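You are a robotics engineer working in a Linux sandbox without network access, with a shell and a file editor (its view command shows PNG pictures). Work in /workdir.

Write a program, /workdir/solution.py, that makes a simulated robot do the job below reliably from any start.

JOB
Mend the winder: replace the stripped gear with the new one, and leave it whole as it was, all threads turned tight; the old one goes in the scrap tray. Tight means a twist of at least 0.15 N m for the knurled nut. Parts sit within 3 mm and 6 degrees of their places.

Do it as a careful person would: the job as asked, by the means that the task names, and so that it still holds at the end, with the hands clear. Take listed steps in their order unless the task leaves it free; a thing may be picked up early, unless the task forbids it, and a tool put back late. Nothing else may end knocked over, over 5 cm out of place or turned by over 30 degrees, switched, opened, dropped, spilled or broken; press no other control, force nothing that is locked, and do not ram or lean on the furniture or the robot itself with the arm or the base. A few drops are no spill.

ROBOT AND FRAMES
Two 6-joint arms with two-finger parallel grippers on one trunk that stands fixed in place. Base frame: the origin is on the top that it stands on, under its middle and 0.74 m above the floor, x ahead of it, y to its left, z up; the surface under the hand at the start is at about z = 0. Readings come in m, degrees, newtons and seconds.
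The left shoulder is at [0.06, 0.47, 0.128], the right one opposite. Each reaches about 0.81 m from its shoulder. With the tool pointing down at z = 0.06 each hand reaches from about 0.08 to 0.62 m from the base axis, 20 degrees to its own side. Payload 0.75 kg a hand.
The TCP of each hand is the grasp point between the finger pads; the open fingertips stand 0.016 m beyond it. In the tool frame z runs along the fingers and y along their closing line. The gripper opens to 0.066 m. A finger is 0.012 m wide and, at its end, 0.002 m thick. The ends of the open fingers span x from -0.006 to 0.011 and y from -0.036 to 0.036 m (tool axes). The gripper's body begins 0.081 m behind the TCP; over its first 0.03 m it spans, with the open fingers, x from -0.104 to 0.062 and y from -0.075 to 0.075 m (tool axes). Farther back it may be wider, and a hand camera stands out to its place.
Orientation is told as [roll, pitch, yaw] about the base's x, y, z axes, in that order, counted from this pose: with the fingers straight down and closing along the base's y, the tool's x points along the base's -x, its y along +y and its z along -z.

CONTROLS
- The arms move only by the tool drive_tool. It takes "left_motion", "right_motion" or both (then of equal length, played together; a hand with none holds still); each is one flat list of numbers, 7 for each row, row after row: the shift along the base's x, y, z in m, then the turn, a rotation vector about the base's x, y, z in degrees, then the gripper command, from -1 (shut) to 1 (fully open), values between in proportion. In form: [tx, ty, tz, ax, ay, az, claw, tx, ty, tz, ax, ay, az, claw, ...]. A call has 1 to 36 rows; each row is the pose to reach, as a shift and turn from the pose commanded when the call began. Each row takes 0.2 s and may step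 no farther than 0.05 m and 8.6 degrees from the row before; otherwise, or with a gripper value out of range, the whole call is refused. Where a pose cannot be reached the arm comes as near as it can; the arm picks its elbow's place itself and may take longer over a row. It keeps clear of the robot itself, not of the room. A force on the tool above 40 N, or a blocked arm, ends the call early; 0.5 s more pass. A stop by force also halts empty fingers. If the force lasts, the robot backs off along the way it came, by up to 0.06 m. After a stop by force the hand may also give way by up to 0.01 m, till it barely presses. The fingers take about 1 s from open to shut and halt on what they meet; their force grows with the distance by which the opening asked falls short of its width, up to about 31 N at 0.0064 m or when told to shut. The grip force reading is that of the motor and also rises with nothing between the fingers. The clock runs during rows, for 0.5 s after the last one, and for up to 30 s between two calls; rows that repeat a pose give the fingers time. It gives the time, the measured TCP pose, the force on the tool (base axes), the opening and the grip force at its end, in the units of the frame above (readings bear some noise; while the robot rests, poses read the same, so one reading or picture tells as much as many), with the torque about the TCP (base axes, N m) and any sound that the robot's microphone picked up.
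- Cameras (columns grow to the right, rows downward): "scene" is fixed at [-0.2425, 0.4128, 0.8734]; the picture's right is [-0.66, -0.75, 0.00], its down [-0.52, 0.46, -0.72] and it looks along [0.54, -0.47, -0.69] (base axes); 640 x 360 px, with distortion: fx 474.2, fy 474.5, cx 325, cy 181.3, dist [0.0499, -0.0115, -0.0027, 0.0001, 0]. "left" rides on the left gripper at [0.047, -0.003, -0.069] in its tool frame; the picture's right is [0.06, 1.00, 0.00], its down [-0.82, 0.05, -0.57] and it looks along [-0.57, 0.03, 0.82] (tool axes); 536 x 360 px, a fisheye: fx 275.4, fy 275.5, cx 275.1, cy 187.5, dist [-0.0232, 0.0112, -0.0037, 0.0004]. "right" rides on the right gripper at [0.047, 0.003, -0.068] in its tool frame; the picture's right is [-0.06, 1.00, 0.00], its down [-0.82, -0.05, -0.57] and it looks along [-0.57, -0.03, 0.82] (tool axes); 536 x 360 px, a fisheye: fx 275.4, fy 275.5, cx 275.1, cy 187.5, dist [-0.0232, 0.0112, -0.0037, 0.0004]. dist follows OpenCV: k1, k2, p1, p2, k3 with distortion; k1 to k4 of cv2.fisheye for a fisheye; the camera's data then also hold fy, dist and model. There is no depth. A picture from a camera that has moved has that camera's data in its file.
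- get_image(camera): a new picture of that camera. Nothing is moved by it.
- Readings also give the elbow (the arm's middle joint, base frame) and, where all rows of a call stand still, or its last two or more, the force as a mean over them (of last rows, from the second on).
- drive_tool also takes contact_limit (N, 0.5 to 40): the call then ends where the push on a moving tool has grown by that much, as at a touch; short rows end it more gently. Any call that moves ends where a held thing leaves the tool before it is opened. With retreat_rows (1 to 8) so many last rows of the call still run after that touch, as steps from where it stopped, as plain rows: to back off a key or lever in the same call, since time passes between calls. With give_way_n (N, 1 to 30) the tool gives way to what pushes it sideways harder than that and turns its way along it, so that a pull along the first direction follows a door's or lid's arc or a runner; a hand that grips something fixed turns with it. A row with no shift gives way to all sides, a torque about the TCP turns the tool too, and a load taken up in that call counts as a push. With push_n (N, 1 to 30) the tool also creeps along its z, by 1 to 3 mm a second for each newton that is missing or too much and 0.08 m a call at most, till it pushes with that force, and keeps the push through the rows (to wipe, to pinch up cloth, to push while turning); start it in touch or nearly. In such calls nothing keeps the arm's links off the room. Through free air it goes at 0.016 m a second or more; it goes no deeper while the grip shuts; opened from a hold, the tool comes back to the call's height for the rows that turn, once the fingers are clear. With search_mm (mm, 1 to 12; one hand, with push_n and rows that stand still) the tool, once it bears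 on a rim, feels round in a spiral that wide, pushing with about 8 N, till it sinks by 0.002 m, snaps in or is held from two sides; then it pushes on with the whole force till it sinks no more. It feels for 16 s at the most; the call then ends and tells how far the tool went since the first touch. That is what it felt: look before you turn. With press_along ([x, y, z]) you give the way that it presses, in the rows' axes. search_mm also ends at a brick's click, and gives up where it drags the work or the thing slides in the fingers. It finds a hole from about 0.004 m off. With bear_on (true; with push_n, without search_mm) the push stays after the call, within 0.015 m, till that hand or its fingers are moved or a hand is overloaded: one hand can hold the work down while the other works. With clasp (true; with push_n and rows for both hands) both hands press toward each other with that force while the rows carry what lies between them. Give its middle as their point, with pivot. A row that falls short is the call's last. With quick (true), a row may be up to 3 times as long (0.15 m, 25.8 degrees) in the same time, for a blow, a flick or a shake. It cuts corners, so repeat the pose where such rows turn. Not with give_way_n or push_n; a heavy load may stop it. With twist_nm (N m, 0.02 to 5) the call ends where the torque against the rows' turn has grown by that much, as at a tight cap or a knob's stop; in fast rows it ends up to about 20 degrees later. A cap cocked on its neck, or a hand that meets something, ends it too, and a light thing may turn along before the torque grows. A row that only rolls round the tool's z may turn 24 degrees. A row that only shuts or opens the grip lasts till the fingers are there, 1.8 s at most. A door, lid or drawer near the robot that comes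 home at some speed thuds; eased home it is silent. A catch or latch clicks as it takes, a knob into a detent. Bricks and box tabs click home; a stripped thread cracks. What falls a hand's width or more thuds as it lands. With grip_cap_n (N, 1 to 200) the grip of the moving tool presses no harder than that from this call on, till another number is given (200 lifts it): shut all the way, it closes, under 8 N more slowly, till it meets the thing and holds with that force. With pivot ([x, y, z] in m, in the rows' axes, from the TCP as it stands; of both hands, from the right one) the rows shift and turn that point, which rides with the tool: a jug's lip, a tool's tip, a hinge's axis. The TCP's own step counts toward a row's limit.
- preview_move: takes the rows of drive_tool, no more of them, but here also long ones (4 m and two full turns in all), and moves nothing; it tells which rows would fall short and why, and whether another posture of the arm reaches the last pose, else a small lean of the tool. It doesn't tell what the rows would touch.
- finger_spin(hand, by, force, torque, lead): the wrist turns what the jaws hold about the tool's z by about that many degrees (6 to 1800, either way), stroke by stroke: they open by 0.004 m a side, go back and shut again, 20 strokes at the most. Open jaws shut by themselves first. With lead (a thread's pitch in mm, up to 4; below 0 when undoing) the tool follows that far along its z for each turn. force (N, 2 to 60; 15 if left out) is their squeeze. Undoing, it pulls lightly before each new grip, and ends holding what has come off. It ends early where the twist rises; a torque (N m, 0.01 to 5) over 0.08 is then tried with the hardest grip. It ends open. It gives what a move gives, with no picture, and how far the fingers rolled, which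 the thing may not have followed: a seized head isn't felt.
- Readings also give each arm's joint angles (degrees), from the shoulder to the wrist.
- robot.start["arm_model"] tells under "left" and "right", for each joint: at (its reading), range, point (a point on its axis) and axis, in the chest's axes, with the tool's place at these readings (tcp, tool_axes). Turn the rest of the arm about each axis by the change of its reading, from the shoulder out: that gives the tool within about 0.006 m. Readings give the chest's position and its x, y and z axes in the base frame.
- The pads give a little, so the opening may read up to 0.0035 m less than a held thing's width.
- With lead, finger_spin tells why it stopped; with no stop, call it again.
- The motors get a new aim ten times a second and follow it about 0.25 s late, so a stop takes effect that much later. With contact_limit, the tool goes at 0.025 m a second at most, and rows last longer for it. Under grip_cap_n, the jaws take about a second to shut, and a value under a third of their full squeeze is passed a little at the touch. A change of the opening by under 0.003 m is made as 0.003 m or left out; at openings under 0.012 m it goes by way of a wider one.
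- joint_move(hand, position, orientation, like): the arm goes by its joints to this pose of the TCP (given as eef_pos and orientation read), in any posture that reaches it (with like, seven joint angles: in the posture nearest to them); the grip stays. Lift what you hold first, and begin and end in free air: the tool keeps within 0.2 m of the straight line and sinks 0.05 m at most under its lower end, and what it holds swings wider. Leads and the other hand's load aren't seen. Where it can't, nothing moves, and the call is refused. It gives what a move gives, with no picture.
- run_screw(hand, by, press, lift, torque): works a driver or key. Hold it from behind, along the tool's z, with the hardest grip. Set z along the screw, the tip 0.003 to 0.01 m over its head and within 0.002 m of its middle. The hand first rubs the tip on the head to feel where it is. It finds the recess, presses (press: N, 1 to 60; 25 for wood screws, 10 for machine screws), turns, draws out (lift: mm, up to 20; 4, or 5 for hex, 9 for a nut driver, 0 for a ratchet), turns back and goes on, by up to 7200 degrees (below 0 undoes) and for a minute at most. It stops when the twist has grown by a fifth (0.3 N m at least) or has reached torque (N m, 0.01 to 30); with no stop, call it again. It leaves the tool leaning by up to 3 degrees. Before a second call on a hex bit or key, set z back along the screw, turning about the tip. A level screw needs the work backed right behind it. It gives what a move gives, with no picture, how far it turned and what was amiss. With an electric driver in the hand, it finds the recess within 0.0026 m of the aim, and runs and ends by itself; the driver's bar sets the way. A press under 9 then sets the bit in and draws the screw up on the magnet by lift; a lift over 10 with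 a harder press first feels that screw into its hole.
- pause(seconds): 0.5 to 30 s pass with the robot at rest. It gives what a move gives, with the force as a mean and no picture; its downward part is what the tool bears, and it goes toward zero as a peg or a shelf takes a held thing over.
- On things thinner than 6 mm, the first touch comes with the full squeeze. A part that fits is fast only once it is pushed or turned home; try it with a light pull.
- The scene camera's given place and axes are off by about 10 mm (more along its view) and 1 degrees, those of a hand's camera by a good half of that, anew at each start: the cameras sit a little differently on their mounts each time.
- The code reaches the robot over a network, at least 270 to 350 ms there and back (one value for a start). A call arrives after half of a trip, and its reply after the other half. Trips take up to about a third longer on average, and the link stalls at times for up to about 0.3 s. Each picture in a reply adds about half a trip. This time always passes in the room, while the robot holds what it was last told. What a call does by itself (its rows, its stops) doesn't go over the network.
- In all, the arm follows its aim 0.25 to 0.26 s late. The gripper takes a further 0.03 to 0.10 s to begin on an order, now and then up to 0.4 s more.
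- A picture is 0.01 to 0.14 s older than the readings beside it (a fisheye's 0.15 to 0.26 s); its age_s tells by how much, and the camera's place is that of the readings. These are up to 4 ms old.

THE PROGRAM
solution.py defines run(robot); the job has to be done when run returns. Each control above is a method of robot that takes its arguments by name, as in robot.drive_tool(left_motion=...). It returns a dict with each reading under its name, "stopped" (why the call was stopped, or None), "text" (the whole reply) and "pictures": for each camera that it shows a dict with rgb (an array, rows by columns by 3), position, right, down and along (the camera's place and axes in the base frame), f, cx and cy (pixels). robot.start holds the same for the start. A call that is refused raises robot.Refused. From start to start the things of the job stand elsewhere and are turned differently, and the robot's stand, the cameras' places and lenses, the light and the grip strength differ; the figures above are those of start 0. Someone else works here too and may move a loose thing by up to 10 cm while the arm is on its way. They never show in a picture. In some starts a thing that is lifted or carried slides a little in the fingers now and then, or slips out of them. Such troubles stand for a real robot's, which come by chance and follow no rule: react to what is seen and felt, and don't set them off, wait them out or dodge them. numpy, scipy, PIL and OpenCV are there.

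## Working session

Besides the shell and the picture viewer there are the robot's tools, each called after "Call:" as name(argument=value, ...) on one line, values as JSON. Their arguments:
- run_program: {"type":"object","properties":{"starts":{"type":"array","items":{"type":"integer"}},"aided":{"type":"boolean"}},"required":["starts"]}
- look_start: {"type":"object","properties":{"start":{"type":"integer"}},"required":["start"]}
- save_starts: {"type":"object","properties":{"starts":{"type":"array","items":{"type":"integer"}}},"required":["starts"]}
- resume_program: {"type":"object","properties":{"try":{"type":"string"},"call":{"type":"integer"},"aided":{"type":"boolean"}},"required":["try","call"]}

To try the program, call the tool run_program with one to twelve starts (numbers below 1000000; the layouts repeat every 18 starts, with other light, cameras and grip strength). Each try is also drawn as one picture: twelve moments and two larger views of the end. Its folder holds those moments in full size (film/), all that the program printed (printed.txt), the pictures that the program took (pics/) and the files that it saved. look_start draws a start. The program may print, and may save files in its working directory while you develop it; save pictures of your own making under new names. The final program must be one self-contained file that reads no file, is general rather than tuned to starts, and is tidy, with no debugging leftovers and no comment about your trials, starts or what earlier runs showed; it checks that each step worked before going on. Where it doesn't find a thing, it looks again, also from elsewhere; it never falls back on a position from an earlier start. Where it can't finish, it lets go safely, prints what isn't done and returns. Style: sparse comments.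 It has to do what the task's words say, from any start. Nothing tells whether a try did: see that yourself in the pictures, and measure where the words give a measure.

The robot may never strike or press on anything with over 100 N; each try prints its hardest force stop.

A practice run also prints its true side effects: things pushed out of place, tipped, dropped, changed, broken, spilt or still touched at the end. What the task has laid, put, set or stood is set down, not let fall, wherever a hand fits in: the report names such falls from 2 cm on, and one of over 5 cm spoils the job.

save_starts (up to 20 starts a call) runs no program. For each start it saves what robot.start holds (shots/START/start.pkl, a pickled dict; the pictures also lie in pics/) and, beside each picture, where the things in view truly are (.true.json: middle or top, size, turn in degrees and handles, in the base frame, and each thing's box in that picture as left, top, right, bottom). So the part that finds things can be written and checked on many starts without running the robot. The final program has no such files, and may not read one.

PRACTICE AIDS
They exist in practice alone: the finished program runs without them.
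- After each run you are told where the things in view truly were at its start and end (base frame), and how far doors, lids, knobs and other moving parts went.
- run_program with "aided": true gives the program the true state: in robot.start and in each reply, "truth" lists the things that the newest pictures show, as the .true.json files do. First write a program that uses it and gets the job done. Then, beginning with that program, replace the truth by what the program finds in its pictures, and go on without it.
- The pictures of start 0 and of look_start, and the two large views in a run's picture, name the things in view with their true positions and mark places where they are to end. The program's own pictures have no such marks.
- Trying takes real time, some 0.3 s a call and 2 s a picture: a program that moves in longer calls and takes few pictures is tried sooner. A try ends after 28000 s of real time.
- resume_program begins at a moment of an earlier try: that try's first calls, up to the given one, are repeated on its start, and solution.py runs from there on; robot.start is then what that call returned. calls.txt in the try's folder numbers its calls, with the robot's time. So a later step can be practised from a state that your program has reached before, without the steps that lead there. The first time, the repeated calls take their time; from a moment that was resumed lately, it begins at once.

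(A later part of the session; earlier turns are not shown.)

```bash
cd /workdir; cat src/e_world.py src/f_plan.py
```

```text
# ---------------------------------------------------------------- what is where

TIP = pose((0, 0, 0.014))
FINE, NEAR, WIDE, WIDEST = (3.5, 3, 2.5), (8, 5, 3, 2.5), (14, 10, 7, 5, 3, 2.5), (20, 16, 14, 10, 7, 5, 3, 2.5)


class Table:
    """Which cells of the table top the cameras have seen bare."""

    cell = 5 * MM
    grid = lattice((-0.1, -0.7), (0.7, 0.7), cell)

    def __init__(self):
        self.bare, self.taken = np.zeros((2, *self.grid.shape[:2]), bool)

    def note(self, view, cam, scene):
        light = view.raw[..., 2]
        plain = (view.misfit(TABLE, view.raw) < 12) & (np.abs(light - cv2.medianBlur(light, 5)) < 0.04)
        plain &= cv2.morphologyEx(light, cv2.MORPH_GRADIENT, np.ones((3, 3))) < 0.13
        plain, seen = view.tones_at(cam, self.grid, cv2.blur(plain.astype(np.float32), (3, 3)))
        ways = apply(inv(cam), self.grid)
        seen = ndimage.binary_erosion(seen, iterations=2) & (np.linalg.norm(ways, axis=2) < 1.6 * cam[2, 3])
        uncovered = cast(cam, unit(ways.reshape(-1, 3)), scene)[1].reshape(seen.shape) == TABLE
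        self.bare |= seen & uncovered & (plain > 0.5)
        self.taken = (self.taken | seen & (plain < 0.5)) & ndimage.binary_erosion(uncovered, iterations=3, border_value=1)

    def cells(self, points):
        index = np.round((points[..., :2] - self.grid[0, 0, :2]) / self.cell).astype(int)
        return tuple(np.moveaxis(index.clip(0, np.array(self.bare.shape) - 1), -1, 0))

    def may_hold(self, points):
        """Where a fallen part is worth seeking: off the trunk's foot and the clutter."""
        clutter = ndimage.binary_closing(ndimage.binary_opening(self.taken), iterations=4)
        return ~clutter[self.cells(points)] & (np.hypot(points[..., 0], points[..., 1]) > 0.07) & (points[..., 0] > 0)

    def heights(self, clouds, margin, clutter=0.04):
        """The height of whatever stands within the margin of each cell; what was not seen bare counts as low clutter."""
        top = np.where(self.bare & ~self.taken, 0.0, clutter)
        for cloud in clouds:
            np.maximum.at(top, self.cells(cloud), np.maximum(cloud[:, 2], MM))
        return ndimage.maximum_filter(top, 2 * round(margin / self.cell) + 1)

    def depths(self, points, heights):
        """How far each point lies under the top of things."""
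        return heights[self.cells(points)] - points[..., 2]


class World:
    """Keeps the arms' joint errors and the parts' poses in step with the hand cameras' pictures."""

    def __init__(self, robot):
        self.robot, self.table = robot, Table()
        self.arms = self.left, self.right = Arm(robot, "left"), Arm(robot, "right")
        self.parts = make_parts()
        (self.winder, self.cone, self.crank, self.cone_nut, self.crank_nut, self.cover,
         self.old, self.new, self.scrap, self.spares) = self.parts
        self.nuts = self.cone_nut, self.crank_nut
        for part in self.parts[1:7]:
            self.seat(part, 0)
        # Covariance of each arm's joint and camera errors, and of the winder's x, y and yaw.
        one = np.r_[np.array([1.5, 1.5, 1.5, 2.5, 3, 2.5]) * DEG, 0.7 * MM, 0.7 * MM, 0.5 * DEG, 0.5 * DEG]
        self.doubt = np.diag(np.r_[one, one, 0, 0, 0] ** 2)

    def seat(self, part, yaw):
        turns = part is self.crank or bool(part.cog)
        part.place(self.winder, flat(*part.home[:3, 3], yaw * turns), slack(0.3, 0.5, 0, 2) * turns)
        part.seated = True

    def where(self, thing):
        if thing is None:
            return np.eye(4)
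        return thing.hand if isinstance(thing, Arm) else self.where(thing.parent) @ thing.T

    def cloud(self, part):
        return apply(self.where(part), part.cloud)

    def lose(self, part):
        if part is not self.winder:
            part.place(None, self.where(part), TUMBLED)
            part.seated, part.fallen = False, part.grip is not None
        part.lost = True

    def known(self, *without):
        if self.winder.T is None:
            return []
        return [part for part in self.parts if (part is self.winder or not part.lost)
                and part not in without and part.parent not in without]

    def scene(self, *without):
        return [(self.where(part), part.solids) for part in self.known(*without)]

    def clouds(self, *without):
        return [self.cloud(part) for part in self.known(*without)]

    def held(self, arm):
        return next((part for part in self.parts if part.parent is arm), None)

    def jolt(self, shift=2 * MM, twist=1 * DEG):
        """The winder stands loose and may have moved by about this much."""
        self.doubt = self.doubt + np.diag(np.r_[np.zeros(20), shift, shift, twist] ** 2)

    # ------------------------------------------------------------ looking

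    def picture(self, arm):
        view = View(self.robot.get_image(camera=arm.side)["pictures"][arm.side], arm.white)
        if arm.white is None:
            mount = find_mount(view, arm.mount, arm.gap)
            if mount is None:
                raise Setback(f"the {arm.side} camera does not show its fingers clearly")
            arm.mount = mount
        hide_fingers(view, arm.mount, arm.gap)
        if arm.white is None:
            view.white = arm.white = view.table_tone(arm.hand @ arm.mount)
        return view

    def find_teeth(self, arm, view, gear):
        play = np.clip(3 * gear.slack[0], 1.5 * MM, 7 * MM)
        T, clear = tooth_phase(view, arm.hand @ arm.mount, self.where(gear), gear.cog, self.scene(), play)
        gear.cog.edges = clear > 0.025
        if gear.cog.edges:
            gear.T = inv(self.where(gear.parent)) @ T
        return gear.cog.edges

    def fit(self, arm, view, wanted, reaches):
        """Fit arm, winder and loose parts to a picture. Gives each part's share of edges found, and a way to take the fit back."""
        if wanted[0].cog and self.find_teeth(arm, view, wanted[0]):
            reaches = FINE
        known, own = self.known(), slice(0, 6) if arm is self.left else slice(10, 16)
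        loose = [part for part in wanted if part.slack.any()]
        prior = np.diag(np.concatenate([np.zeros(23)] + [part.slack[part.slack > 0] for part in loose]) ** 2)
        prior[:23, :23] = self.doubt
        prior[own, own] += np.eye(6) * (0.08 * DEG + min(0.012 * np.abs(arm.q - arm.seen_at)[:3].sum(), 0.5 * DEG)) ** 2
        prior[20:23, 20:23] += np.diag([0.2 * MM, 0.2 * MM, 0.1 * DEG]) ** 2
        information, doubt, seen_at = np.linalg.inv(prior), self.doubt, arm.seen_at
        arms_before, before = [(a.bias, a.mount) for a in self.arms], {part: part.T for part in known}

        def put(x):
            for a, (bias, mount), y in zip(self.arms, arms_before, (x[:10], x[10:20])):
                a.bias = bias + y[:6]
                a.mount = nudged(TIP, np.r_[y[6:8], 0, y[8:10], 0]) @ inv(TIP) @ mount
            self.winder.T, k = nudged(before[self.winder], np.r_[x[20:22], 0, 0, 0, x[22]]), 23
            for part in loose:
                d, free = np.zeros(6), part.slack > 0
                d[free], k = x[k:k + free.sum()], k + free.sum()
                part.T = nudged(before[part], d)
            hand = arm.hand
            return hand @ arm.mount, [hand @ part.T if part.parent is arm else self.where(part) for part in known]

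        def take_back():
            put(0 * x)
            self.doubt, arm.seen_at = doubt, seen_at

        x = np.zeros(len(prior))
        for reach in reaches:
            edges = Edges(view, put(x)[0], self.scene(), [known.index(part) for part in wanted], reach)
            x, H = robust_step(lambda y: edges.offsets(view, *put(y)), x, information, 0.25 * reach, edges.found)
        good, shares = edges.found & (np.abs(edges.offsets(view, *put(x))) < 1.2), {}
        for part in wanted:
            mine = np.isin(edges.owner, [i for i, p in enumerate(known) if part in (p, p.parent)])
            if mine.sum() >= 10:
                shares[part] = good[mine].mean()
        if self.winder in shares:
            self.doubt, arm.seen_at = np.linalg.inv(H)[:23, :23], arm.q
        return shares, take_back

    def match(self, arm, view, wanted, reaches, least=0.5):
        """Fit as many of the wanted parts as the picture bears out; gives those."""
        while wanted:
            shares, take_back = self.fit(arm, view, wanted, reaches)
            astray = [part for part, share in shares.items() if share < (least if part is self.winder else 0.5)]
            if not astray:
                return set(shares)
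            take_back()
            wanted = [part for part in wanted if part not in astray and part.parent not in astray]
        return set()

    def look(self, arm, view, *parts, reaches=None, least=0.5):
        """Bring the scene in line with a picture; gives the parts that it shows where they were expected."""
        reaches = reaches or (WIDE if np.abs(arm.q - arm.seen_at).max() > 15 * DEG else NEAR)
        wanted = [part for part in self.known() if part in (self.winder, *parts) or part.parent in (self.winder, arm)]
        seen = self.match(arm, view, [part for part in wanted if not part.cog], reaches, least)
        for gear in wanted:
            if gear.cog and gear in (*parts, self.held(arm)) and (self.match(arm, view, [gear], reaches) or gear.cog.edges):
                seen.add(gear)
        return seen

    # ------------------------------------------------------------ seeking

    def patch(self, arm, view, part, span):
        cam = arm.hand @ arm.mount
        centre = cam[:3, 3] if part.T is None else self.cloud(part).mean(0)
        if span:
            centre = centre * LEVEL + UP * min(part.cloud[:, 2].mean(), 0.03)
        thing = [(np.eye(4), part.solids)] + [(p.T, p.solids) for p in self.parts if p.parent is part]
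        return Search(view, cam, self.scene(part), thing, centre, span, self.table.may_hold if part.fallen else None)

    def yaws(self, part, rest):
        """The turns at which to seek a part; the two that look much alike end for end keep to their last one."""
        if part in (self.winder, self.cover) and part.T is not None:
            return yaw_of(self.where(part)) + np.arange(-60, 61, 15) * DEG
        return np.arange(0, part.period or (2 * np.pi if abs(rest[2, 2]) < 0.99 else 0.1), 15 * DEG)

    def search_winder(self, arm, view, span):
        winder, before, doubt = self.winder, self.winder.T, self.doubt
        T, fit = self.patch(arm, view, winder, span).best(winder.rests[0], self.yaws(winder, winder.rests[0]))
        if fit > 0.12:
            winder.T = T
            self.jolt(0.05, 10 * DEG)
            if winder in self.look(arm, view, reaches=WIDE, least=0.6):
                winder.lost = False
                return True
        winder.T, self.doubt = before, doubt
        return False

    def trial(self, arm, view, part):
        """Fit a guessed pose of a part alone, the first time from afar; gives its share of edges found."""
        for reaches in (WIDE, NEAR):
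            shares, take_back = self.fit(arm, view, [part], reaches)
            T = part.T
            take_back()
            part.T = T
        return shares.get(part, 0)

    def search(self, arm, view, part, span):
        """Seek a part anywhere within the span of its last place, or of the camera if it has none."""
        if part is self.winder:
            return self.search_winder(arm, view, span)
        patch, before, lost = self.patch(arm, view, part, span), (part.parent, part.T, part.slack), part.lost
        guesses = [(*patch.best(rest, self.yaws(part, rest)), None, TUMBLED if part.fallen else 1.5 * LAID)
                   for rest in (part.rests if part.fallen else part.rests[:1])]
        if part.fallen:
            home = raised(part.home, min(part.strokes_out, 6) * MM)
            guesses.append((home, patch.evidence(self.winder.T @ home)[1], self.winder, MOUNTED))
        guesses = [guess for guess in guesses if guess[1] > 0.12]
        guesses.sort(key=lambda guess: -guess[1] * patch.evidence(self.where(guess[2]) @ guess[0])[0])
        best, found = 0, None
        for T, fit, parent, loose in guesses[:8]:
            part.place(parent, T, loose)
            share = self.trial(arm, view, part)
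            if share < 0.5:
                part.T = T
            explained, agreed = patch.evidence(self.where(part))
            score = explained * (0.3 + share) * (1.15 if tilt_of(part.T) < 10 * DEG else 1)
            if score > best and share + agreed > 1.15:
                best, found = score, (parent, part.T, loose)
        part.place(*(found or before))
        if not found:
            part.lost = lost
            return False
        T = inv(self.winder.T) @ self.where(part)
        if part.fallen and norm((T - part.home)[:2, 3]) < 6 * MM and tilt_of(T) < 10 * DEG:
            part.place(self.winder, T, MOUNTED)
        self.look(arm, view, part, reaches=WIDE)
        return True

    def see(self, arm, part, mounted=False):
        """Look at a part, and at the winder if the part is on it or meant for it; what has moved is sought nearby."""
        view = self.picture(arm)
        seen = self.look(arm, view, part)
        if (mounted or part.parent is self.winder) and self.winder not in seen:
            if not self.search(arm, view, self.winder, 0.12):
                self.lose(self.winder)
                return False
            seen = self.look(arm, view, part)
        if part in seen:
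            return True
        if part.parent is arm:
            part.slack = 4 * HELD
            seen, part.slack = self.look(arm, view, part, reaches=WIDEST), HELD
            return part in seen
        if part.parent is None:
            found = self.search(arm, view, part, 0.12)
        else:
            found = self.patch(arm, view, part, 0).evidence(self.where(part))[1] > 0.4
        if not found:
            self.lose(part)
        return found

    def check(self, arm, part, mounted=False):
        if not self.see(arm, part, mounted):
            raise Setback(f"the {'winder' if self.winder.lost else part.name} is not where it should be")


# ---------------------------------------------------------------- choosing grips and places

TURNS = np.arange(-180, 180, 15) * DEG
SWING = 160 * DEG
MARGIN = 15 * MM
TOPPLED = 33 * DEG


def off_trunk(points):
    return np.hypot(*points[:, :2].T).min()


class Planner(World):
    def __init__(self, robot):
        super().__init__(robot)
        self.busy = set(self.arms)

    def levels(self, way, points, heights):
        """The heights at which a way clears what lies under it, with no dip between."""
        levels = np.array([T[2, 3] for T in way])
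        needed = levels + [self.table.depths(apply(T, points), heights).max() + MARGIN for T in way]
        needed = np.maximum(ndimage.maximum_filter1d(needed, 3), levels)
        return np.minimum(np.maximum.accumulate(needed), np.maximum.accumulate(needed[::-1])[::-1])

    def best_stance(self, arm, part, options, opening, rise):
        """Of options (a cost, a hand's pose, a result) the least crowded and stretched one that the arm can take and rise from."""
        heights, points = self.table.heights(self.clouds(part), 10 * MM, 0), hand_cloud(opening)

        def cost(H):
            depths = self.table.depths(apply(H, points), heights)
            return (0.5 * max(0, depths[:4].max()) + 3 * max(0, depths[4:].max() + 8 * MM)
                    + max(0, 25 * MM - arm.spare_reach(raised(H, rise))) + 0.1 * max(0, abs(arm.roll_at(H)) - SWING)
                    + max(0, 40 * MM - off_trunk(apply(H, points))))

        for total, H, result in sorted(((c + cost(H), H, result) for c, H, result in options), key=lambda option: option[0]):
            if arm.can_reach(arm.leaning(raised(H, rise))):
                return total, result
        return np.inf, None

    def choose_seat(self, arm, part, goal, hand):
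        """The cost and the turn with which a part, held so, is best brought to a goal."""
        yaws = [0] if part.period else np.arange(part.cog.teeth) * 2 * np.pi / part.cog.teeth if part.cog else TURNS
        hands = [goal @ flat(yaw=yaw) @ hand for yaw in yaws]
        options = [(0.005 * abs(arm.roll_at(H)), H, yaw) for H, yaw in zip(hands, yaws)]
        return self.best_stance(arm, part, options, part.grip.opening, part.mouths[0] + 4 * MM - goal[2, 3])

    def upright_grips(self, arm, part, lean):
        T = self.where(part)
        liked = arm.bearing(T[:3, 3])
        if part.parent is self.winder:
            liked = liked - SWING if part in self.nuts else yaw_of(self.winder.T) + np.pi
        yaws = [0] if part is self.crank else [0, np.pi] if part.period else liked - yaw_of(T) + TURNS
        hands = [part.grip.hand(yaw, lean) for yaw in yaws]
        return [(0.01 * abs(wrap(hand_yaw(T @ hand) - liked)) + 0.03 * lean, T @ hand, hand) for hand in hands]

    def righting_grips(self, part):
        """Grips with the jaws level and the hand leaning so that it can stand the part up with the least lean after."""
        T, options = self.where(part), []
        for yaw in np.arctan2(T[2, 1], T[2, 0]) + TURNS:
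            for lean in np.arange(-180, 180, 5) * DEG if abs((T @ part.handle.hand(yaw))[2, 1]) < 0.12 else ():
                hand = part.handle.hand(yaw, lean)
                if norm(lean_of(T @ hand)) < min(43 * DEG, tilt_of(T) / 2):
                    options.append((0.1 * abs(lean) + 0.1 * abs((T @ hand)[2, 1]), T @ hand, hand))
        return options

    def choose_grip(self, part, goal):
        """The arm, the grip and the hand's pose on a part, and whether the part can go to its goal so."""
        T, choices = self.where(part), []
        upright = tilt_of(T) < TOPPLED or part.handle is None
        grip, rise = part.grip if upright else part.handle, max(part.mouths[0] + 4 * MM - T[2, 3], 0) if part.parent else 20 * MM
        for arm in self.arms:
            for lean in np.array([0, 8, 16, 23, 30] if upright and part.cog else [0]) * DEG:
                options = self.upright_grips(arm, part, lean) if upright else self.righting_grips(part)
                cost, hand = self.best_stance(arm, part, options, grip.opening, rise)
                if hand is not None:
                    onward = self.choose_seat(arm, part, goal, hand)[0] if upright and goal is not None else np.inf
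                    cost += onward if onward < 0.15 else 0.15 + 0.1 * self.choose_spot(arm, part, hand)[0]
                    cost += 0.005 * (arm not in self.busy) + 0.003 * (arm is self.left)
                    choices.append((cost, arm, grip, hand, onward < 0.15))
        if not choices:
            raise Trouble(f"the {part.name} is out of reach")
        return min(choices, key=lambda choice: choice[0])[1:]

    def lyings(self, part, hand):
        """The ways to lay a held part, each with a cost: upright, or as nearly so as the hand's lean allows."""
        lean = lean_of(part.rests[0] @ hand)
        for short in {max(0, norm(lean) - most * DEG) for most in (67, 55, 42, 33)}:
            lying = part.grounded(pose(R=turn(-unit(lean) * short)) @ part.rests[0])
            for yaw in TURNS[::1 if part.period else 2]:
                yield 0.6 * short, flat(yaw=yaw) @ lying

    def choose_spot(self, arm, part, hand, also_taken=()):
        """The cost of, and a bare place for, laying a part near the winder: by a low way, in easy reach, with room for the hand."""
        clouds = self.clouds(part, arm, *[p for p in (self.cone, self.crank) if p.parent is self.winder])
        heights, crowded = self.table.heights(clouds, MARGIN), self.table.heights(clouds + list(also_taken), 10 * MM)
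        room = ndimage.distance_transform_edt(crowded == 0) * self.table.cell
        start, home = self.where(part), self.winder.T @ part.home
        spots = self.table.grid[::3, ::3].reshape(-1, 3)
        spots = spots[room[self.table.cells(spots)] > 0]
        outline = np.vstack([part.cloud, apply(hand, hand_cloud(part.grip.opening + 10 * MM)[:4])])
        choices = []
        for extra, lying in self.lyings(part, hand):
            H, prints = lying @ hand, np.unique(np.round(apply(lying, outline) * LEVEL, 2), axis=0)
            clear = room[self.table.cells(spots[:, None] + prints)].min(1)
            out = np.linalg.norm((spots + arm.wrist_at(H) - arm.shoulder)[:, :2], axis=1)
            roll = wrap(arm.bearing(spots + H[:3, 3]) - hand_yaw(H))
            cost = (extra + np.linalg.norm(spots - home[:3, 3], axis=1) + 6 * np.maximum(25 * MM - clear, 0)
                    + 3 * np.maximum(np.abs(out - 0.36) - 0.13, 0) + 0.02 * abs(wrap(hand_yaw(H) - hand_yaw(start @ hand)))
                    + 0.3 * np.maximum(np.abs(roll) - 130 * DEG, 0))
            choices += [(cost[k], shifted(lying, spots[k])) for k in np.flatnonzero(clear > 0)]
        best, points = (1.5, None), np.vstack([hand_cloud(part.grip.opening), apply(inv(hand), part.cloud)])
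        for cost, T in sorted(choices, key=lambda choice: choice[0]):
            G = T @ hand
            if cost > best[0]:
                break
            crowding = self.table.depths(apply(G, hand_cloud(part.grip.opening + 10 * MM)[4:]), heights).max()
            if crowding < -8 * MM and arm.spare_reach(G) > 25 * MM:
                way = arm.between(start @ hand, G, 0.03)
                climb = self.levels(way, points, heights).max() - way[0][2, 3] - max(0, part.mouths[0] - start[2, 3])
                gaps = [off_trunk(apply(H, points)) for H in way]
                cost += 3 * max(0, climb - 20 * MM) + 10 * max(0, min(gaps[0], 60 * MM) - min(gaps))
                if cost < best[0] and arm.can_reach(G):
                    best = cost, T
        return best
```

```bash
cd /workdir; cat src/g_job.py src/h_run.py
```

```text
# ---------------------------------------------------------------- the work

LOOKOUTS = [(0.18, 0.12, 0), (0.36, 0.28, 0), (0.20, 0.36, 0), (0.30, 0.12, -60), (0.26, 0.20, -130), (0.40, 0.42, 0)]
STROKES = 7
TWIST = 0.24


class Job(Planner):
    def use(self, arm):
        for other in self.busy - {arm}:
            self.withdraw(other)
        self.busy.add(arm)

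    def withdraw(self, arm):
        self.travel(arm, arm.rest, OPEN)
        self.busy.discard(arm)

    def travel(self, arm, goal, opening=None):
        """Over to a pose, no higher than it takes to clear what lies on the way."""
        part, points = self.held(arm), hand_cloud(max(arm.gap, opening or 0))
        if part:
            points, opening = np.vstack([points, apply(part.T, part.cloud)]), None
        pace = 0.025 if part else 0.035
        way = arm.between(arm.hand, goal, pace)
        levels = self.levels(way, points, self.table.heights(self.clouds(arm), MARGIN if part else MARGIN + 5 * MM))
        climb, descend = levels[[0, -1]] > np.array([way[0][2, 3], goal[2, 3]]) + 2 * MM
        way = [arm.within_reach(raised(T, z - T[2, 3])) for T, z in zip(way, levels)]
        if descend:
            way.append(arm.within_reach(goal))
        if climb and (opening or 0) > arm.gap + 3 * MM:
            arm.move(way[0])
            climb = False
        arm.move(*way[0 if climb else 1:], pace=1.2 * pace, opening=opening)

    def lower(self, arm, goal, enough, push=8.0, steps=5, step=3 * MM):
        """Down to the goal and on, till the hand is at the height that is enough (True), bears on something or snaps it home."""
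        arm.snapped = False
        for k in range(steps):
            target = raised(goal, -step * k)
            arm.glide(target, pace=5 * MM, free=False)
            if arm.hand[2, 3] < enough:
                return True
            if arm.snapped or arm.borne > push and arm.hand[2, 3] > target[2, 3] + 1.5 * MM:
                break
        return False

    def over(self, part, H):
        """The hand's pose, drawn back square to its jaws till the fingertips are well above the part."""
        back = unit(UP - H[:3, 1] * H[2, 1])
        height = self.cloud(part)[:, 2].max() + 18 * MM - apply(H, hand_cloud(0)[:4])[:, 2].min()
        return shifted(H, back * height / back[2])

    # ------------------------------------------------------------ finding

    def lookout(self, arm, x, y, yaw):
        side = np.sign(arm.shoulder[1])
        return hand_pose((x, side * y, 0.3), side * yaw * DEG)

    def survey(self, arm, things, views):
        """Look over one side of the table: the camera's place, the winder, that side's things and its bare room."""
        self.use(arm)
        things = [self.winder, *things]
        for n, spot in enumerate(LOOKOUTS):
            if n >= views and not things:
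                return
            self.travel(arm, self.lookout(arm, *spot), OPEN)
            with suppress(Setback):
                view = self.picture(arm)
                if self.winder not in things:
                    self.look(arm, view)
                for part in list(things):
                    if (part is self.winder or self.winder not in things) and self.search(arm, view, part, 0.3):
                        things.remove(part)
                if self.winder not in things:
                    self.table.note(view, arm.hand @ arm.mount, self.scene())
        if self.winder in things:
            raise Trouble(f"the {arm.side} hand's camera did not find the winder")

    def seek_from(self, arm, H, part, span):
        self.use(arm)
        self.travel(arm, raised(H, self.levels([H], hand_cloud(OPEN), self.table.heights(self.clouds(arm), MARGIN))[0] - H[2, 3]), OPEN)
        view = self.picture(arm)
        self.look(arm, view)
        return self.search(arm, view, part, span)

    def view_of(self, arms, part, height, yaw):
        """An arm and its hand's pose for a look down on the place where a part is or was."""
        p = self.cloud(part).mean(0) * LEVEL + UP * height
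        poses = {arm: hand_pose(p, arm.bearing(p) + yaw * DEG) @ flat(0.015) for arm in arms}
        arm = max(arms, key=lambda a: min(a.spare_reach(poses[a]), 0.02) + 0.03 * (a in self.busy))
        return arm, arm.within_reach(poses[arm], 0.02)

    def find(self, part):
        """Seek a lost part from over its last place first, then from all the lookouts; a fallen one again from close by."""
        arms = [arm for arm in self.arms if self.held(arm)] or sorted(self.arms, key=lambda arm: arm not in self.busy)
        views = [(*self.view_of(arms, part, 0.22, yaw), 0.2) for yaw in (0, 110, -110) if part.T is not None]
        for arm, H, span in views + [(arm, self.lookout(arm, *spot), 0.45) for arm in arms for spot in LOOKOUTS]:
            if self.seek_from(arm, H, part, span):
                height = self.cloud(part)[:, 2].max() + 0.05 + 0.4 * np.ptp(part.cloud[:, 0])
                if not part.fallen or any(self.seek_from(*self.view_of(arms, part, height, yaw), part, 0.03) for yaw in (50, -70)):
                    return
                self.lose(part)
        raise Trouble(f"the {part.name} is nowhere to be seen")

    # ------------------------------------------------------------ picking up

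    def approach(self, part, goal=None):
        """Bring an open hand round a part, wherever it is now."""
        for _ in range(5):
            arm, grip, hand, direct = self.choose_grip(part, goal)
            self.use(arm)

            def target():
                return arm.leaning(self.where(part) @ hand)

            planned = target()
            self.travel(arm, self.over(part, planned), grip.opening)
            self.check(arm, part)
            if is_near(target(), planned, 15 * MM, 15 * DEG):
                planned = target()
                above = arm.within_reach(nudged(planned, 0.75 * gap_between(self.over(part, planned), planned)))
                arm.move(above, planned, pace=0.01, **({"contact_limit": 20} if part.fallen else {}))
                self.check(arm, part)
                if is_near(target(), planned, 7 * MM, 10 * DEG):
                    arm.align(target(), PAD, close=1.5 * MM)
                    return arm, grip, direct
                arm.move(arm.within_reach(self.over(part, arm.hand)), pace=0.02)
        raise Setback(f"the hand did not get round the {part.name}")

    def take(self, part, goal):
        """Pick a part up; gives the arm and whether it holds the part fit for its goal."""
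        arm, grip, direct = self.approach(part, goal)
        mounted = part.parent is self.winder
        if mounted and part in self.nuts:
            self.undo(arm, part)
        else:
            arm.jaws(0)
        if abs(arm.gap - grip.width) > 2 * MM + 0.05 * grip.width:
            raise Setback(f"the fingers missed the {part.name}")
        if mounted and part is self.old:
            self.new.home = flat(*part.home[:3, 3], yaw_of(part.T))
        self.jolt()
        T = inv(arm.hand) @ self.where(part)
        part.place(arm, shifted(T, [0, -(T @ grip.T)[1, 3], 0]), HELD)
        part.seated, part.fallen = False, grip is part.handle
        self.see(arm, part)
        arm.rise(max(part.mouths[0] + 8 * MM - self.where(part)[2, 3] if mounted else 0, 15 * MM), pace=0.008)
        self.check(arm, part, mounted)
        return arm, direct

    def shift(self, part, goal, put):
        arm, direct = self.take(part, goal)
        (put if direct else self.park)(arm, part)

    # ------------------------------------------------------------ setting down

    def let_go(self, arm, part):
        arm.jaws(arm.gap + 18 * MM)
        arm.move(arm.within_reach(self.over(part, arm.hand)), pace=0.02)

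    def set_down(self, arm, part, spot):
        self.travel(arm, raised(spot @ inv(part.T), MARGIN))
        self.see(arm, part)
        G = spot @ inv(part.T)
        self.lower(arm, raised(G, -1 * MM), G[2, 3] - 15 * MM, 7, 7)
        arm.relax()
        part.place(None, shifted(spot, (self.where(part) - spot)[:3, 3] * LEVEL), LAID)
        self.let_go(arm, part)
        if part.fallen:
            self.lose(part)
        else:
            self.see(arm, part)

    def park(self, arm, part):
        kept = None
        if self.cover.parent is self.winder and not self.new.seated:
            kept = self.choose_spot(self.right, self.cover, self.cover.grip.hand())[1]
        spot = self.choose_spot(arm, part, inv(part.T), [] if kept is None else [apply(kept, self.cover.cloud)])[1]
        if spot is None:
            raise Trouble(f"there is no room to lay the {part.name}")
        self.set_down(arm, part, spot)

    def tray_floor(self):
        return flat(*apply(self.scrap.T, UP * 4 * MM))

    def discard(self, arm, part):
        def spot():
            yaw = self.choose_seat(arm, part, self.tray_floor(), inv(part.T))[1]
            if yaw is None:
                raise Setback("the scrap tray is out of this hand's reach")
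            return self.tray_floor() @ flat(yaw=yaw)

        self.travel(arm, raised(spot() @ inv(part.T), 55 * MM))
        self.check(arm, self.scrap)
        self.set_down(arm, part, spot())

    # ------------------------------------------------------------ fitting

    def thread_on(self, arm, part):
        """Thread a held part onto its shafts. Gives the hand's pose for each height of the part over the table."""
        for _ in range(3):
            yaw = self.choose_seat(arm, part, self.winder.T @ part.home, inv(part.T))[1]
            if yaw is None:
                raise Setback("the winder is out of this hand's reach")

            def goal(height):
                return arm.leaning(self.winder.T @ part.home @ flat(0, 0, height - part.home[2, 3], yaw) @ inv(part.T), 4 * MM)

            self.travel(arm, goal(part.mouths[0] + 14 * MM))
            self.check(arm, part, mounted=True)
            if is_near(goal(part.mouths[0] + 14 * MM), arm.hand, 20 * MM, 15 * DEG):
                break
        for mouth in part.mouths:
            for attempt, tooth_shift in enumerate((0, 0, 4, 4, 4, 4)):
                yaw += tooth_shift * DEG * bool(part.cog and mouth == part.mouths[-1])
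                free = mouth == part.mouths[0]
                arm.glide(goal(mouth + 3.5 * MM), part.T[:3, 3], free=free and not attempt)
                for _ in range(3):
                    self.check(arm, part, mounted=True)
                    if arm.align(goal(mouth + 3.5 * MM), part.T[:3, 3], 1 * MM, free) < 2.5 * MM:
                        break
                if self.lower(arm, goal(mouth - 5 * MM), goal(mouth - 3 * MM)[2, 3]):
                    break
                self.jolt()
            else:
                raise Setback(f"the {part.name} does not go on")
        return goal

    def put_on(self, arm, part):
        goal, pressed = self.thread_on(arm, part), part in (self.cone, self.crank)
        seat = part.home[2, 3] + 6 * MM * (part in self.nuts)
        self.lower(arm, goal(seat - 1 * MM), goal(seat - 6 * MM)[2, 3], *((26, 12, 4 * MM) if pressed else (6, 6)))
        self.jolt()
        arm.relax()
        if not arm.snapped:
            self.check(arm, part, mounted=True)
            if self.where(part)[2, 3] > seat + 4 * MM:
                raise Setback(f"the {part.name} does not go home")
        part.place(self.winder, flat(*part.home[:2, 3], seat, yaw_of(inv(self.winder.T) @ self.where(part))), MOUNTED)
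        if part in self.nuts:
            return self.tighten(arm, part)
        self.let_go(arm, part)
        if pressed and not arm.snapped:
            self.press_home(arm, part)
        self.check(arm, part)
        off = gap_between(part.T, part.home)
        if abs(off[2]) > 3 * MM or tilt_of(part.T) > 4 * DEG or part.period and abs(off[5]) > 5 * DEG:
            raise Setback(f"the {part.name} does not sit right")
        self.seat(part, yaw_of(part.T))

    def press_home(self, arm, part):
        """Press on a part's hub with the fingertips, for when the grip slid before the part snapped in."""
        self.check(arm, part)
        top = apply(self.where(part), UP * part.cloud[np.hypot(*part.cloud[:, :2].T) < 15 * MM, 2].max())
        G, back = arm.leaning(hand_pose(top + UP * 16 * MM, hand_yaw(arm.hand))), arm.hand
        arm.jaws(0.55 * part.grip.width)
        arm.glide(raised(G, 5 * MM))
        self.lower(arm, G, G[2, 3] - 7 * MM, 30, 14)
        arm.relax()
        arm.move(back, pace=0.02, opening=part.grip.opening)

    # ------------------------------------------------------------ nuts

    def set_round(self, arm, nut):
        """Look at a nut on its stud and set the open hand round it, clear of the cover; gives the nut's height over that."""
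        nut.place(self.winder, raised(nut.home, nut.T[2, 3] - nut.home[2, 3]), slack(0.3, 1.5, 0, 0))
        self.jolt(1 * MM, 0.5 * DEG)
        self.check(arm, nut)
        height = nut.T[2, 3] - nut.home[2, 3]
        T = self.winder.T @ raised(nut.home, 2 * MM + 0.7 * np.clip(height, 0, 6 * MM))
        G = arm.leaning(T @ nut.grip.hand(hand_yaw(arm.hand) - yaw_of(T)))
        for _ in range(3):
            arm.align(G, PAD, close=1.5 * MM)
            if is_near(arm.hand, G, 3 * MM, 4 * DEG):
                return height
        raise Setback(f"the hand does not settle round the {nut.name}")

    def undo(self, arm, nut):
        """Unscrew a nut stroke by stroke; the fingers end shut on it."""
        for _ in range(2 * STROKES + 2):
            free = self.set_round(arm, nut) > 4 * MM and nut.strokes_out >= STROKES
            back = [] if free else [(-SWING, nut.grip.opening, 0), *[(SWING, nut.grip.opening, 0)] * 2]
            arm.roll((arm.aim[5], 0, 0), (-SWING, 0, 0), (-SWING, 0, 0), *back)
            nut.strokes_out += 1
            if free:
                return
        raise Trouble(f"the {nut.name} does not come off")

    def tighten(self, arm, nut):
        """Run a nut down by strokes of the wrist, and turn it tight by feel."""
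        nut.strokes_out, dip = min(nut.strokes_out, STROKES), 2 * MM
        while True:
            arm.roll((arm.aim[5], nut.grip.opening, 0), *[(-SWING, nut.grip.opening, 0)] * 2)
            self.set_round(arm, nut)
            if nut.strokes_out <= 1:
                break
            turned = arm.roll((arm.aim[5], 0, 0), (arm.aim[5], 0, dip), (SWING, 0, dip), (SWING, 0, 0), twist_nm=0.15)
            nut.strokes_out = nut.strokes_out - 1 if turned else 1
        for _ in range(5):
            tight = arm.spin(TWIST)
            height = self.set_round(arm, nut)
            if tight:
                break
        arm.rise(0.03, free=True)
        nut.strokes_out = 0
        if not tight or height > 3 * MM:
            raise Setback(f"the {nut.name} does not run down tight")
        self.seat(nut, 0)

    # ------------------------------------------------------------ steps: each makes one attempt, or gives True when it is done

    def look_round(self):
        self.withdraw(self.left)
        self.survey(self.right, [self.scrap], 3)
        self.survey(self.left, [self.spares, self.new], 1)
        for part in (self.scrap, self.new):
            if part.lost:
                self.find(part)
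        return True

    def take_off(self, part):
        over_winder = (np.abs(apply(inv(self.winder.T), self.cloud(part))[:, :2]) < self.winder.cloud[:, :2].max(0)).all(1)
        return not over_winder.any() or self.shift(part, None, self.park)

    def scrap_old(self):
        in_tray = (np.abs(apply(inv(self.scrap.T), self.cloud(self.old).mean(0))[:2]) < [0.055, 0.045]).all()
        if in_tray and (not self.old.fallen or tilt_of(self.old.T) > TOPPLED):
            return True
        return self.shift(self.old, self.tray_floor(), self.discard)

    def refit(self, part):
        if part.seated:
            return True
        if part in self.nuts and part.parent is self.winder and part.strokes_out:
            return self.tighten(self.approach(part)[0], part)
        return self.shift(part, self.winder.T @ part.home, self.put_on)

    def clear_hands(self):
        for arm in list(self.busy):
            self.withdraw(arm)
        return True

    def steps(self):
        off = [self.cone, self.crank, self.cone_nut, self.crank_nut, self.cover]
        return [("look over the table", self.look_round),
                *[(f"take off the {part.name}", partial(self.take_off, part)) for part in off],
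                ("lay the old gear in the scrap tray", self.scrap_old),
                *[(f"fit the {part.name}", partial(self.refit, part)) for part in [self.new, *off[::-1]]],
                ("clear the hands", self.clear_hands)]

    def free_hands(self):
        """After a setback: back off, and lay aside what is still held."""
        self.jolt(5 * MM, 2 * DEG)
        for arm in list(self.busy):
            part = self.held(arm)
            arm.relax()
            if part and arm.gap < 5 * MM:
                self.lose(part)
            if not self.held(arm):
                arm.jaws(arm.gap + 18 * MM * (arm.opening == 0))
            arm.rise(25 * MM, pace=0.01)
            if self.held(arm):
                if self.winder.lost:
                    self.find(self.winder)
                self.see(arm, part)
                self.park(arm, part)

    def carry_out(self, step):
        upset = False
        for _ in range(12):
            try:
                if upset:
                    self.free_hands()
                upset = False
                for part in self.parts:
                    if part.lost and part.T is not None:
                        self.find(part)
                if step():
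                    return
            except Setback as why:
                print(f"Setback: {why}.")
                upset = True
        raise Trouble("the step kept going wrong")

    def give_up(self):
        with suppress(Trouble):
            self.free_hands()
        for arm in list(self.busy):
            with suppress(Trouble):
                part = self.held(arm)
                if part:
                    self.lower(arm, arm.hand, 0, steps=40, step=5 * MM)
                    arm.relax()
                    self.lose(part)
                    self.let_go(arm, part)
                self.withdraw(arm)


def run(robot):
    job = Job(robot)
    steps = job.steps()
    for k, (_, step) in enumerate(steps):
        try:
            job.carry_out(step)
        except Trouble as why:
            job.give_up()
            print(f"Stopped: {why}. Not done: " + "; ".join(name for name, _ in steps[k:]) + ".")
            return
    print("The winder is mended.")
```

```bash
cd /workdir; cat src/dev.py tmp/refind.py tmp/allstates.sh tmp/mockall.sh tmp/drop.py tmp/scene1.py; ls runs | tail -30
```

```text
# ---------------------------------------------------------------- DEV ONLY
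import pickle, os, time, sys, traceback, functools
np.set_printoptions(linewidth=200, suppress=True, precision=1)
U = np.array([MM] * 3 + [DEG] * 3)
DEV = dict(out=None, depth=0, robot=None, draw=True)
def say(*a):
    r = DEV['robot']
    if DEV['out']: print('%4d %5.0f ' % (r.n, r.clock) + '  ' * DEV['depth'], *a, file=DEV['out'], flush=True)
class Spy:
    def __init__(s, robot):
        s.r = robot; s.start = robot.start; s.Refused = robot.Refused; s.n = 0; s.log = []; s.clock = robot.start.get('clock', 0)
        s.truth = robot.start.get('truth'); s.winder = None; s.moves = []
    def __getattr__(s, name):
        f = getattr(s.r, name)
        def call(**k):
            try: r = f(**k)
            except s.Refused as e:
                say('REFUSED', name, e); raise
            s.n += 1
            s.truth = r.get('truth', s.truth); s.clock = r.get('clock', s.clock)
            s.log.append((s.n, name, k, {a: b for a, b in r.items() if a != 'pictures'}))
            extra = [l for l in r['text'].split('\n') if not l.startswith(('left_', 'right_', 'chest', 'clock', 'taken', 'left joints', 'right joints', 'stops so far'))]
            if extra or r.get('stopped'): say('!!', name, {a: b for a, b in k.items() if 'motion' not in a}, extra, r.get('stopped') or '')
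            return r
        return call
def draw_sight(view, edges, name):
    sc = 2
    im = cv2.resize(view.rgb.astype(np.uint8)[..., ::-1], None, fx=sc, fy=sc, interpolation=cv2.INTER_CUBIC).copy()
    cs, _ = cv2.findContours(cv2.resize(view.free, None, fx=sc, fy=sc), cv2.RETR_LIST, cv2.CHAIN_APPROX_SIMPLE); cv2.drawContours(im, cs, -1, (160, 80, 0))
    for e in edges:
        for p, a, o in zip(e.uv, e.aim, e.found):
            cv2.circle(im, tuple(np.round((p + .5) * sc - .5).astype(int)), 1, (255, 0, 255) if not o else (0, 255, 0) if norm(a - p) < 1 else (0, 0, 255), -1)
    cv2.imwrite(name, im, [cv2.IMWRITE_JPEG_QUALITY, 88])
class Keep(pickle.Pickler):
    def reducer_override(s, o):
        if isinstance(o, (View, Edges)): return (int, ())
        return NotImplemented
    def persistent_id(s, o): return 'robot' if isinstance(o, Spy) else None
def register():
    import types
    m = sys.modules.setdefault('sol', types.ModuleType('sol'))
    for n, c in list(globals().items()):
        if isinstance(c, type) and c.__module__ in ('<run_path>', '__main__', 'sol', 'solution'):
            c.__module__ = 'sol'; setattr(m, n, c)
def save(obj, name):
    register()
    with open(name, 'wb') as f: Keep(f).dump(obj)
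def load(name, robot):
    class Un(pickle.Unpickler):
        def persistent_load(s, p): return robot
        def find_class(s, m, n): return globals()[n] if m == 'sol' else super().find_class(m, n)
    with open(name, 'rb') as f: return Un(f).load()
TRUE = {'winder': 'yarn winder', 'cone': 'winding cone', 'crank': 'winder crank', 'cone nut': 'knurled nut', 'crank nut': 'knurled nut', 'cover': 'gear cover',
        'old gear': 'stripped gear', 'new gear': 'new gear', 'scrap tray': 'scrap tray', 'spares tray': 'blue spares tray'}
def vs_truth(w, part, truth=None):
    r = DEV['robot']; truth = truth or r.truth
    if not truth or part.T is None or w.winder.T is None: return ''
    for t in truth:
        if t['name'] == 'yarn winder' and r: r.winder = t
    tw = r.winder if r else next((t for t in truth if t['name'] == 'yarn winder'), None)
    c = apply(w.where(part), (part.cloud.min(0) + part.cloud.max(0)) / 2)
    ts = [t for t in truth if t['name'] == TRUE[part.name] and 'yaw' in t]
    if not ts or not tw: return '(no truth)'
    t = min(ts, key=lambda t: norm(np.array(t['centre']) - c))
    W = flat(*tw['centre'][:2], 0, tw['yaw'] * DEG)
    if part is w.winder: return 'abs err %s yaw %.1f true %s %.0f' % ((c - t['centre'])[:2] / MM, wrap(yaw_of(part.T) - t['yaw'] * DEG) / DEG, np.array(t['centre'][:2]) / MM, t['yaw'])
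    a, b = apply(inv(w.winder.T), c), apply(inv(W), t['centre'])
    per = part.period or (2 * np.pi / 22 if 'gear' in part.name else 2 * np.pi)
    return 'true %s yaw %.0f tilt %s | err %s yaw %.1f tilt %.1f' % (b / MM, wrap((t['yaw'] - tw['yaw']) * DEG) / DEG, t['tilt'], (a - b) / MM,
        wrap(yaw_of(w.where(part)) - yaw_of(w.winder.T) - (t['yaw'] - tw['yaw']) * DEG, per) / DEG, tilt_of(w.where(part)) / DEG)
def brief(v):
    if isinstance(v, Part): return v.name
    if isinstance(v, Arm): return v.side
    if isinstance(v, np.ndarray): return '%s/%.0f' % (v[:3, 3] / MM, yaw_of(v) / DEG if v[2, 2] > 0 else hand_yaw(v) / DEG) if v.shape == (4, 4) else ''
    if isinstance(v, (set, list, tuple)): return '[' + ','.join(map(brief, v)) + ']'
    if isinstance(v, float): return '%.4g' % v
    if isinstance(v, (str, int, bool, np.bool_)) or v is None: return str(v)
    return ''
def state(a):
    return 'hand %s lean %.1f j7 %.0f Fz %.1f gap %.1f' % (brief(a.hand), 180 - tilt_of(a.hand) / DEG, a.q[5] / DEG, a.borne, a.gap / MM)
def trace(cls, name, after=None, enter=True):
    f = getattr(cls, name)
    @functools.wraps(f)
    def g(self, *a, **k):
        head = name + ' ' + ' '.join(filter(None, map(brief, a)))
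        if enter: say(head)
        DEV['depth'] += 1
        try: r = f(self, *a, **k)
        except Trouble as e:
            say('RAISED in', name, e); raise
        finally: DEV['depth'] -= 1
        if after: say(('' if enter else head), '->', brief(r), after(self, r, *a, **k))
        return r
    setattr(cls, name, g)
FITS = []
def after_look(w, r, arm, view, *parts, **k):
    fits, FITS[:] = list(FITS), []
    if not fits: return ''
    if DEV['draw']: draw_sight(view, [e for e, _ in fits[-2:]], 's%04d.jpg' % DEV['robot'].n)
    text = ' / '.join(' '.join('%s %.2f' % (p.name, s) for p, s in shares.items() if p in parts or p is w.winder or p.parent is arm or s < .5) for _, shares in fits)
    return text + ''.join('\n' + ' ' * 22 + p.name + ': ' + vs_truth(w, p) for p in (parts or [w.winder]) if vs_truth(w, p))
def after_picture(w, r, arm):
    save(w, 'c%04d.pkl' % DEV['robot'].n); return state(arm)
def watch_fits():
    init, fit = Edges.__init__, World.fit
    def e_init(s, *a): init(s, *a); DEV['edges'] = s
    def w_fit(w, arm, view, wanted, reaches):
        r = fit(w, arm, view, wanted, reaches)
        if sys._getframe(1).f_code.co_name != 'trial': FITS.append((DEV['edges'], r[0]))
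        return r
    Edges.__init__, World.fit = e_init, w_fit
    f = globals()['tooth_phase']
    def tp(view, cam, T, *a):
        r = f(view, cam, T, *a); say('teeth %.3f' % r[1], (inv(T) @ r[0])[:2, 3] / MM, '%.1f' % (yaw_of(inv(T) @ r[0]) / DEG)); return r
    globals()['tooth_phase'] = tp
    trace(World, 'look', after_look, False)
    trace(World, 'search', lambda w, r, arm, view, part, *a, **k: vs_truth(w, part))
    trace(World, 'trial', lambda w, r, arm, view, part: vs_truth(w, part).split('|')[-1], False)
    trace(Search, 'evidence', lambda s, r, *a: '%.0f %.2f' % r, False)
def watch():
    for n in 'take park discard put_on press_home undo tighten find free_hands give_up survey withdraw'.split(): trace(Job, n)
    watch_fits()
    trace(World, 'picture', after_picture, False)
    trace(Job, 'travel', lambda w, r, arm, *a, **k: state(arm), False)
    trace(Job, 'lower', lambda w, r, arm, *a, **k: state(arm), False)
    trace(Job, 'set_round', lambda w, r, arm, nut: 'out %d' % nut.strokes_out, False)
    trace(Planner, 'choose_spot', lambda w, r, *a, **k: '' if r[1] is None else 'tilt %.0f' % (tilt_of(r[1]) / DEG), False)
    trace(Planner, 'choose_grip', lambda w, r, part, goal: 'lean %.0f' % (norm(lean_of(r[2])) / DEG), False)
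    trace(Arm, 'align', lambda a, r, goal, point, *x, **k: 'miss %s' % ((apply(goal, point) - apply(a.hand, point)) / MM), False)
    trace(Arm, 'jaws', lambda a, r, *x: state(a), False)
    trace(Arm, 'spin', lambda a, r, *x: state(a), False)
    learn = Arm.learn
    def a_learn(a, start, path):
        DEV['robot'].moves.append((DEV['robot'].n, a.side, start, np.array(path), a.q, a.unsure.copy())); learn(a, start, path)
    Arm.learn = a_learn
plain_run, plain_steps, plain_carry = run, Job.steps, Job.carry_out
FIRST, LAST, RESUME, SCENE = 0, 99, None, None
def dev_steps(job):
    steps = SCENE(job, plain_steps(job)) if SCENE else plain_steps(job)
    job.names = {id(step): (k, name) for k, (name, step) in enumerate(steps)}
    return steps[FIRST:LAST + 1]
def dev_carry(job, step):
    k, name = job.names.get(id(step), (99, '?')); say('=====', k, name); save(job, 'step%02d.pkl' % k); plain_carry(job, step)
def start_number(robot):
    import glob
    for f in glob.glob('/workdir/shots/*/start.pkl'):
        s = pickle.load(open(f, 'rb'))
        if np.allclose(s['pictures']['scene']['position'], robot.start['pictures']['scene']['position'], atol=1e-4): return int(f.split('/')[-2])
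def run(robot):
    global Job
    robot = DEV['robot'] = Spy(robot); DEV['out'] = open('dev.txt', 'w'); watch(); Job.steps, Job.carry_out = dev_steps, dev_carry
    real, t0 = Job, time.process_time()
    try:
        if RESUME:
            job = load(RESUME, robot)
            Job = lambda robot: job
        plain_run(robot)
    except Exception:
        say(traceback.format_exc()); print(traceback.format_exc()[-400:])
    finally:
        Job = real; say('END cpu %.0f' % (time.process_time() - t0)); save(robot.log, 'log.pkl'); save(robot.moves, 'moves.pkl')
"""re-runs the searches of runs with the present code"""
from views import *
import re,time
fresh={p.name:p for p in make_parts()}
class R0: n=0;clock=0;truth=None;winder=None
DEV['robot']=R0;os.chdir('/tmp');DEV['draw']=False
if os.environ.get('V'): DEV['out']=sys.stdout;watch_fits()
last={};tr=World.trial;ev=Search.evidence
def evid(s,T):
    last['ev']=r=ev(s,T);last['patch']=s;return r
Search.evidence=evid
for arg in sys.argv[1:]:
    run,*ns=arg.split(':');V=views(run);out=[]
    for m in re.finditer(r'^ *(\d+) +\d+ +search (left|right) ([a-z ]+) (0\.\d+)$',open(f'/workdir/runs/{run}/dev.txt').read(),re.M):
        n=int(m[1])
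        if n<11 or (ns and str(n) not in ns): continue
        w,a,v,truth=get(*V[n]);R0.n=n;R0.truth=truth;R0.winder=None
        for p in w.parts: p.rests=fresh[p.name].rests
        w.table.taken[w.table.heights([w.cloud(w.spares)],0.015,0)>0]=False
        part=next(p for p in w.parts if p.name==m[3]);w.look(a,v);t=time.time();ok=w.search(a,v,part,float(m[4]))
        s='-'
        if ok:
            e=vs_truth(w,part,truth);tt=re.search(r'tilt (\d+) \| err \[(.*)\] yaw .* tilt (.*)',e)
            s='%.0fmm/%s:%.0f,s%.2f,a%.2f'%(norm(np.array(tt[2].split(),float)),tt[1],float(tt[3]),tr(w,a,v,part),ev(last['patch'],w.where(part))[1]) if tt else '?'
        out.append('%d(%s,%.0fs):%s'%(n,m[4][1:],time.time()-t,s))
    print(run[4:],' '.join(out),flush=True)
ls /workdir/runs | grep ^015_ | xargs -P2 -n6 python /workdir/tmp/replay.py
cd /workdir; ./mk.sh pass
ls tmp/state | xargs -P2 -I{} sh -c 'python tmp/mock.py {} 2>&1 | tail -3 | tr "\n" " " | cut -c1-200; echo' | grep .
for n in $(ls tmp/state); do grep -c LIMIT tmp/mock/$n/dev.txt | grep -v '^0'; echo -n "$n: "; grep -h "choose_grip" tmp/mock/$n/dev.txt | sed -E 's/.*choose_grip ([a-z ]+) (None|\[).*-> \[([a-z])[a-z]+,.*,(True|False)\] lean ([0-9]+).*/\3\5\4/' | sed 's/0True//; s/True//; s/0False/-/' | tr '\n' ',' ; tail -1 tmp/mock/$n/dev.txt; done
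def inject(job, part, share, tilt, times=1):
    """dev only: lets the part go on its next way"""
    travel, left = job.travel, [times]
    def dropping(arm, goal, opening=None):
        if job.held(arm) is part and left[0]:
            left[0] -= 1
            way = arm.between(arm.hand, goal, 0.01); H = way[int(share * (len(way) - 1))]
            H = raised(H, max(0, arm.hand[2, 3] - H[2, 3]))
            if share: travel(arm, H)
            if tilt:
                b = arm.bearing(arm.hand[:3, 3])
                arm.move(nudged(arm.hand, np.r_[0, 0, 0.01, np.sin(b) * tilt * DEG, -np.cos(b) * tilt * DEG, 0]), pace=.02)
            say('DROP', part.name, brief(job.where(part)))
            arm.jaws(arm.gap + 0.03); arm.move(arm.within_reach(raised(arm.hand, 0.0 if part is not job.cone else 0.03)), free=False); arm.jaws(0)
            raise Setback('the held thing left the tool')
        return travel(arm, goal, opening)
    job.__dict__['travel'] = dropping
Job.__getstate__ = lambda s: {k: v for k, v in s.__dict__.items() if k != 'travel'}
PLAN = {18: ('cone', .8, 0), 19: ('cone', .8, 35), 20: ('cone', .3, 0), 21: ('cone', 0, 0),
        22: ('crank', .8, 0), 23: ('crank', .8, 35), 24: ('crank', .3, 0), 26: ('crank', 0, 0),
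        27: ('new', .9, 0), 29: ('new', .9, 40), 30: ('new', .5, 25), 31: ('new', .2, 40)}
def SCENE(job, steps):
    name, share, tilt = PLAN[start_number(job.robot)]
    part = getattr(job, name); inject(job, part, share, tilt)
    if name == 'cone': return [steps[k] for k in (0, 1, 12, 13)]
    if name == 'crank': return [steps[k] for k in (0, 1, 2, 11, 13)]
    def move_new():
        if job.new.parent is None and not job.new.fallen and job.__dict__.get('moved'): return True
        job.moved = True
        job.shift(job.new, None, job.park)
    return [steps[0], ('move the new gear', move_new), steps[13]]
013_start9
014_start18
014_start19
014_start25
014_start26
014_start28
015_start0
015_start1
015_start12
015_start13
015_start15
015_start16
015_start17
015_start3
015_start4
015_start5
015_start7
015_start9
016_start18
016_start19
016_start20
016_start21
016_start22
016_start23
016_start24
016_start26
016_start27
016_start29
016_start30
016_start31
```

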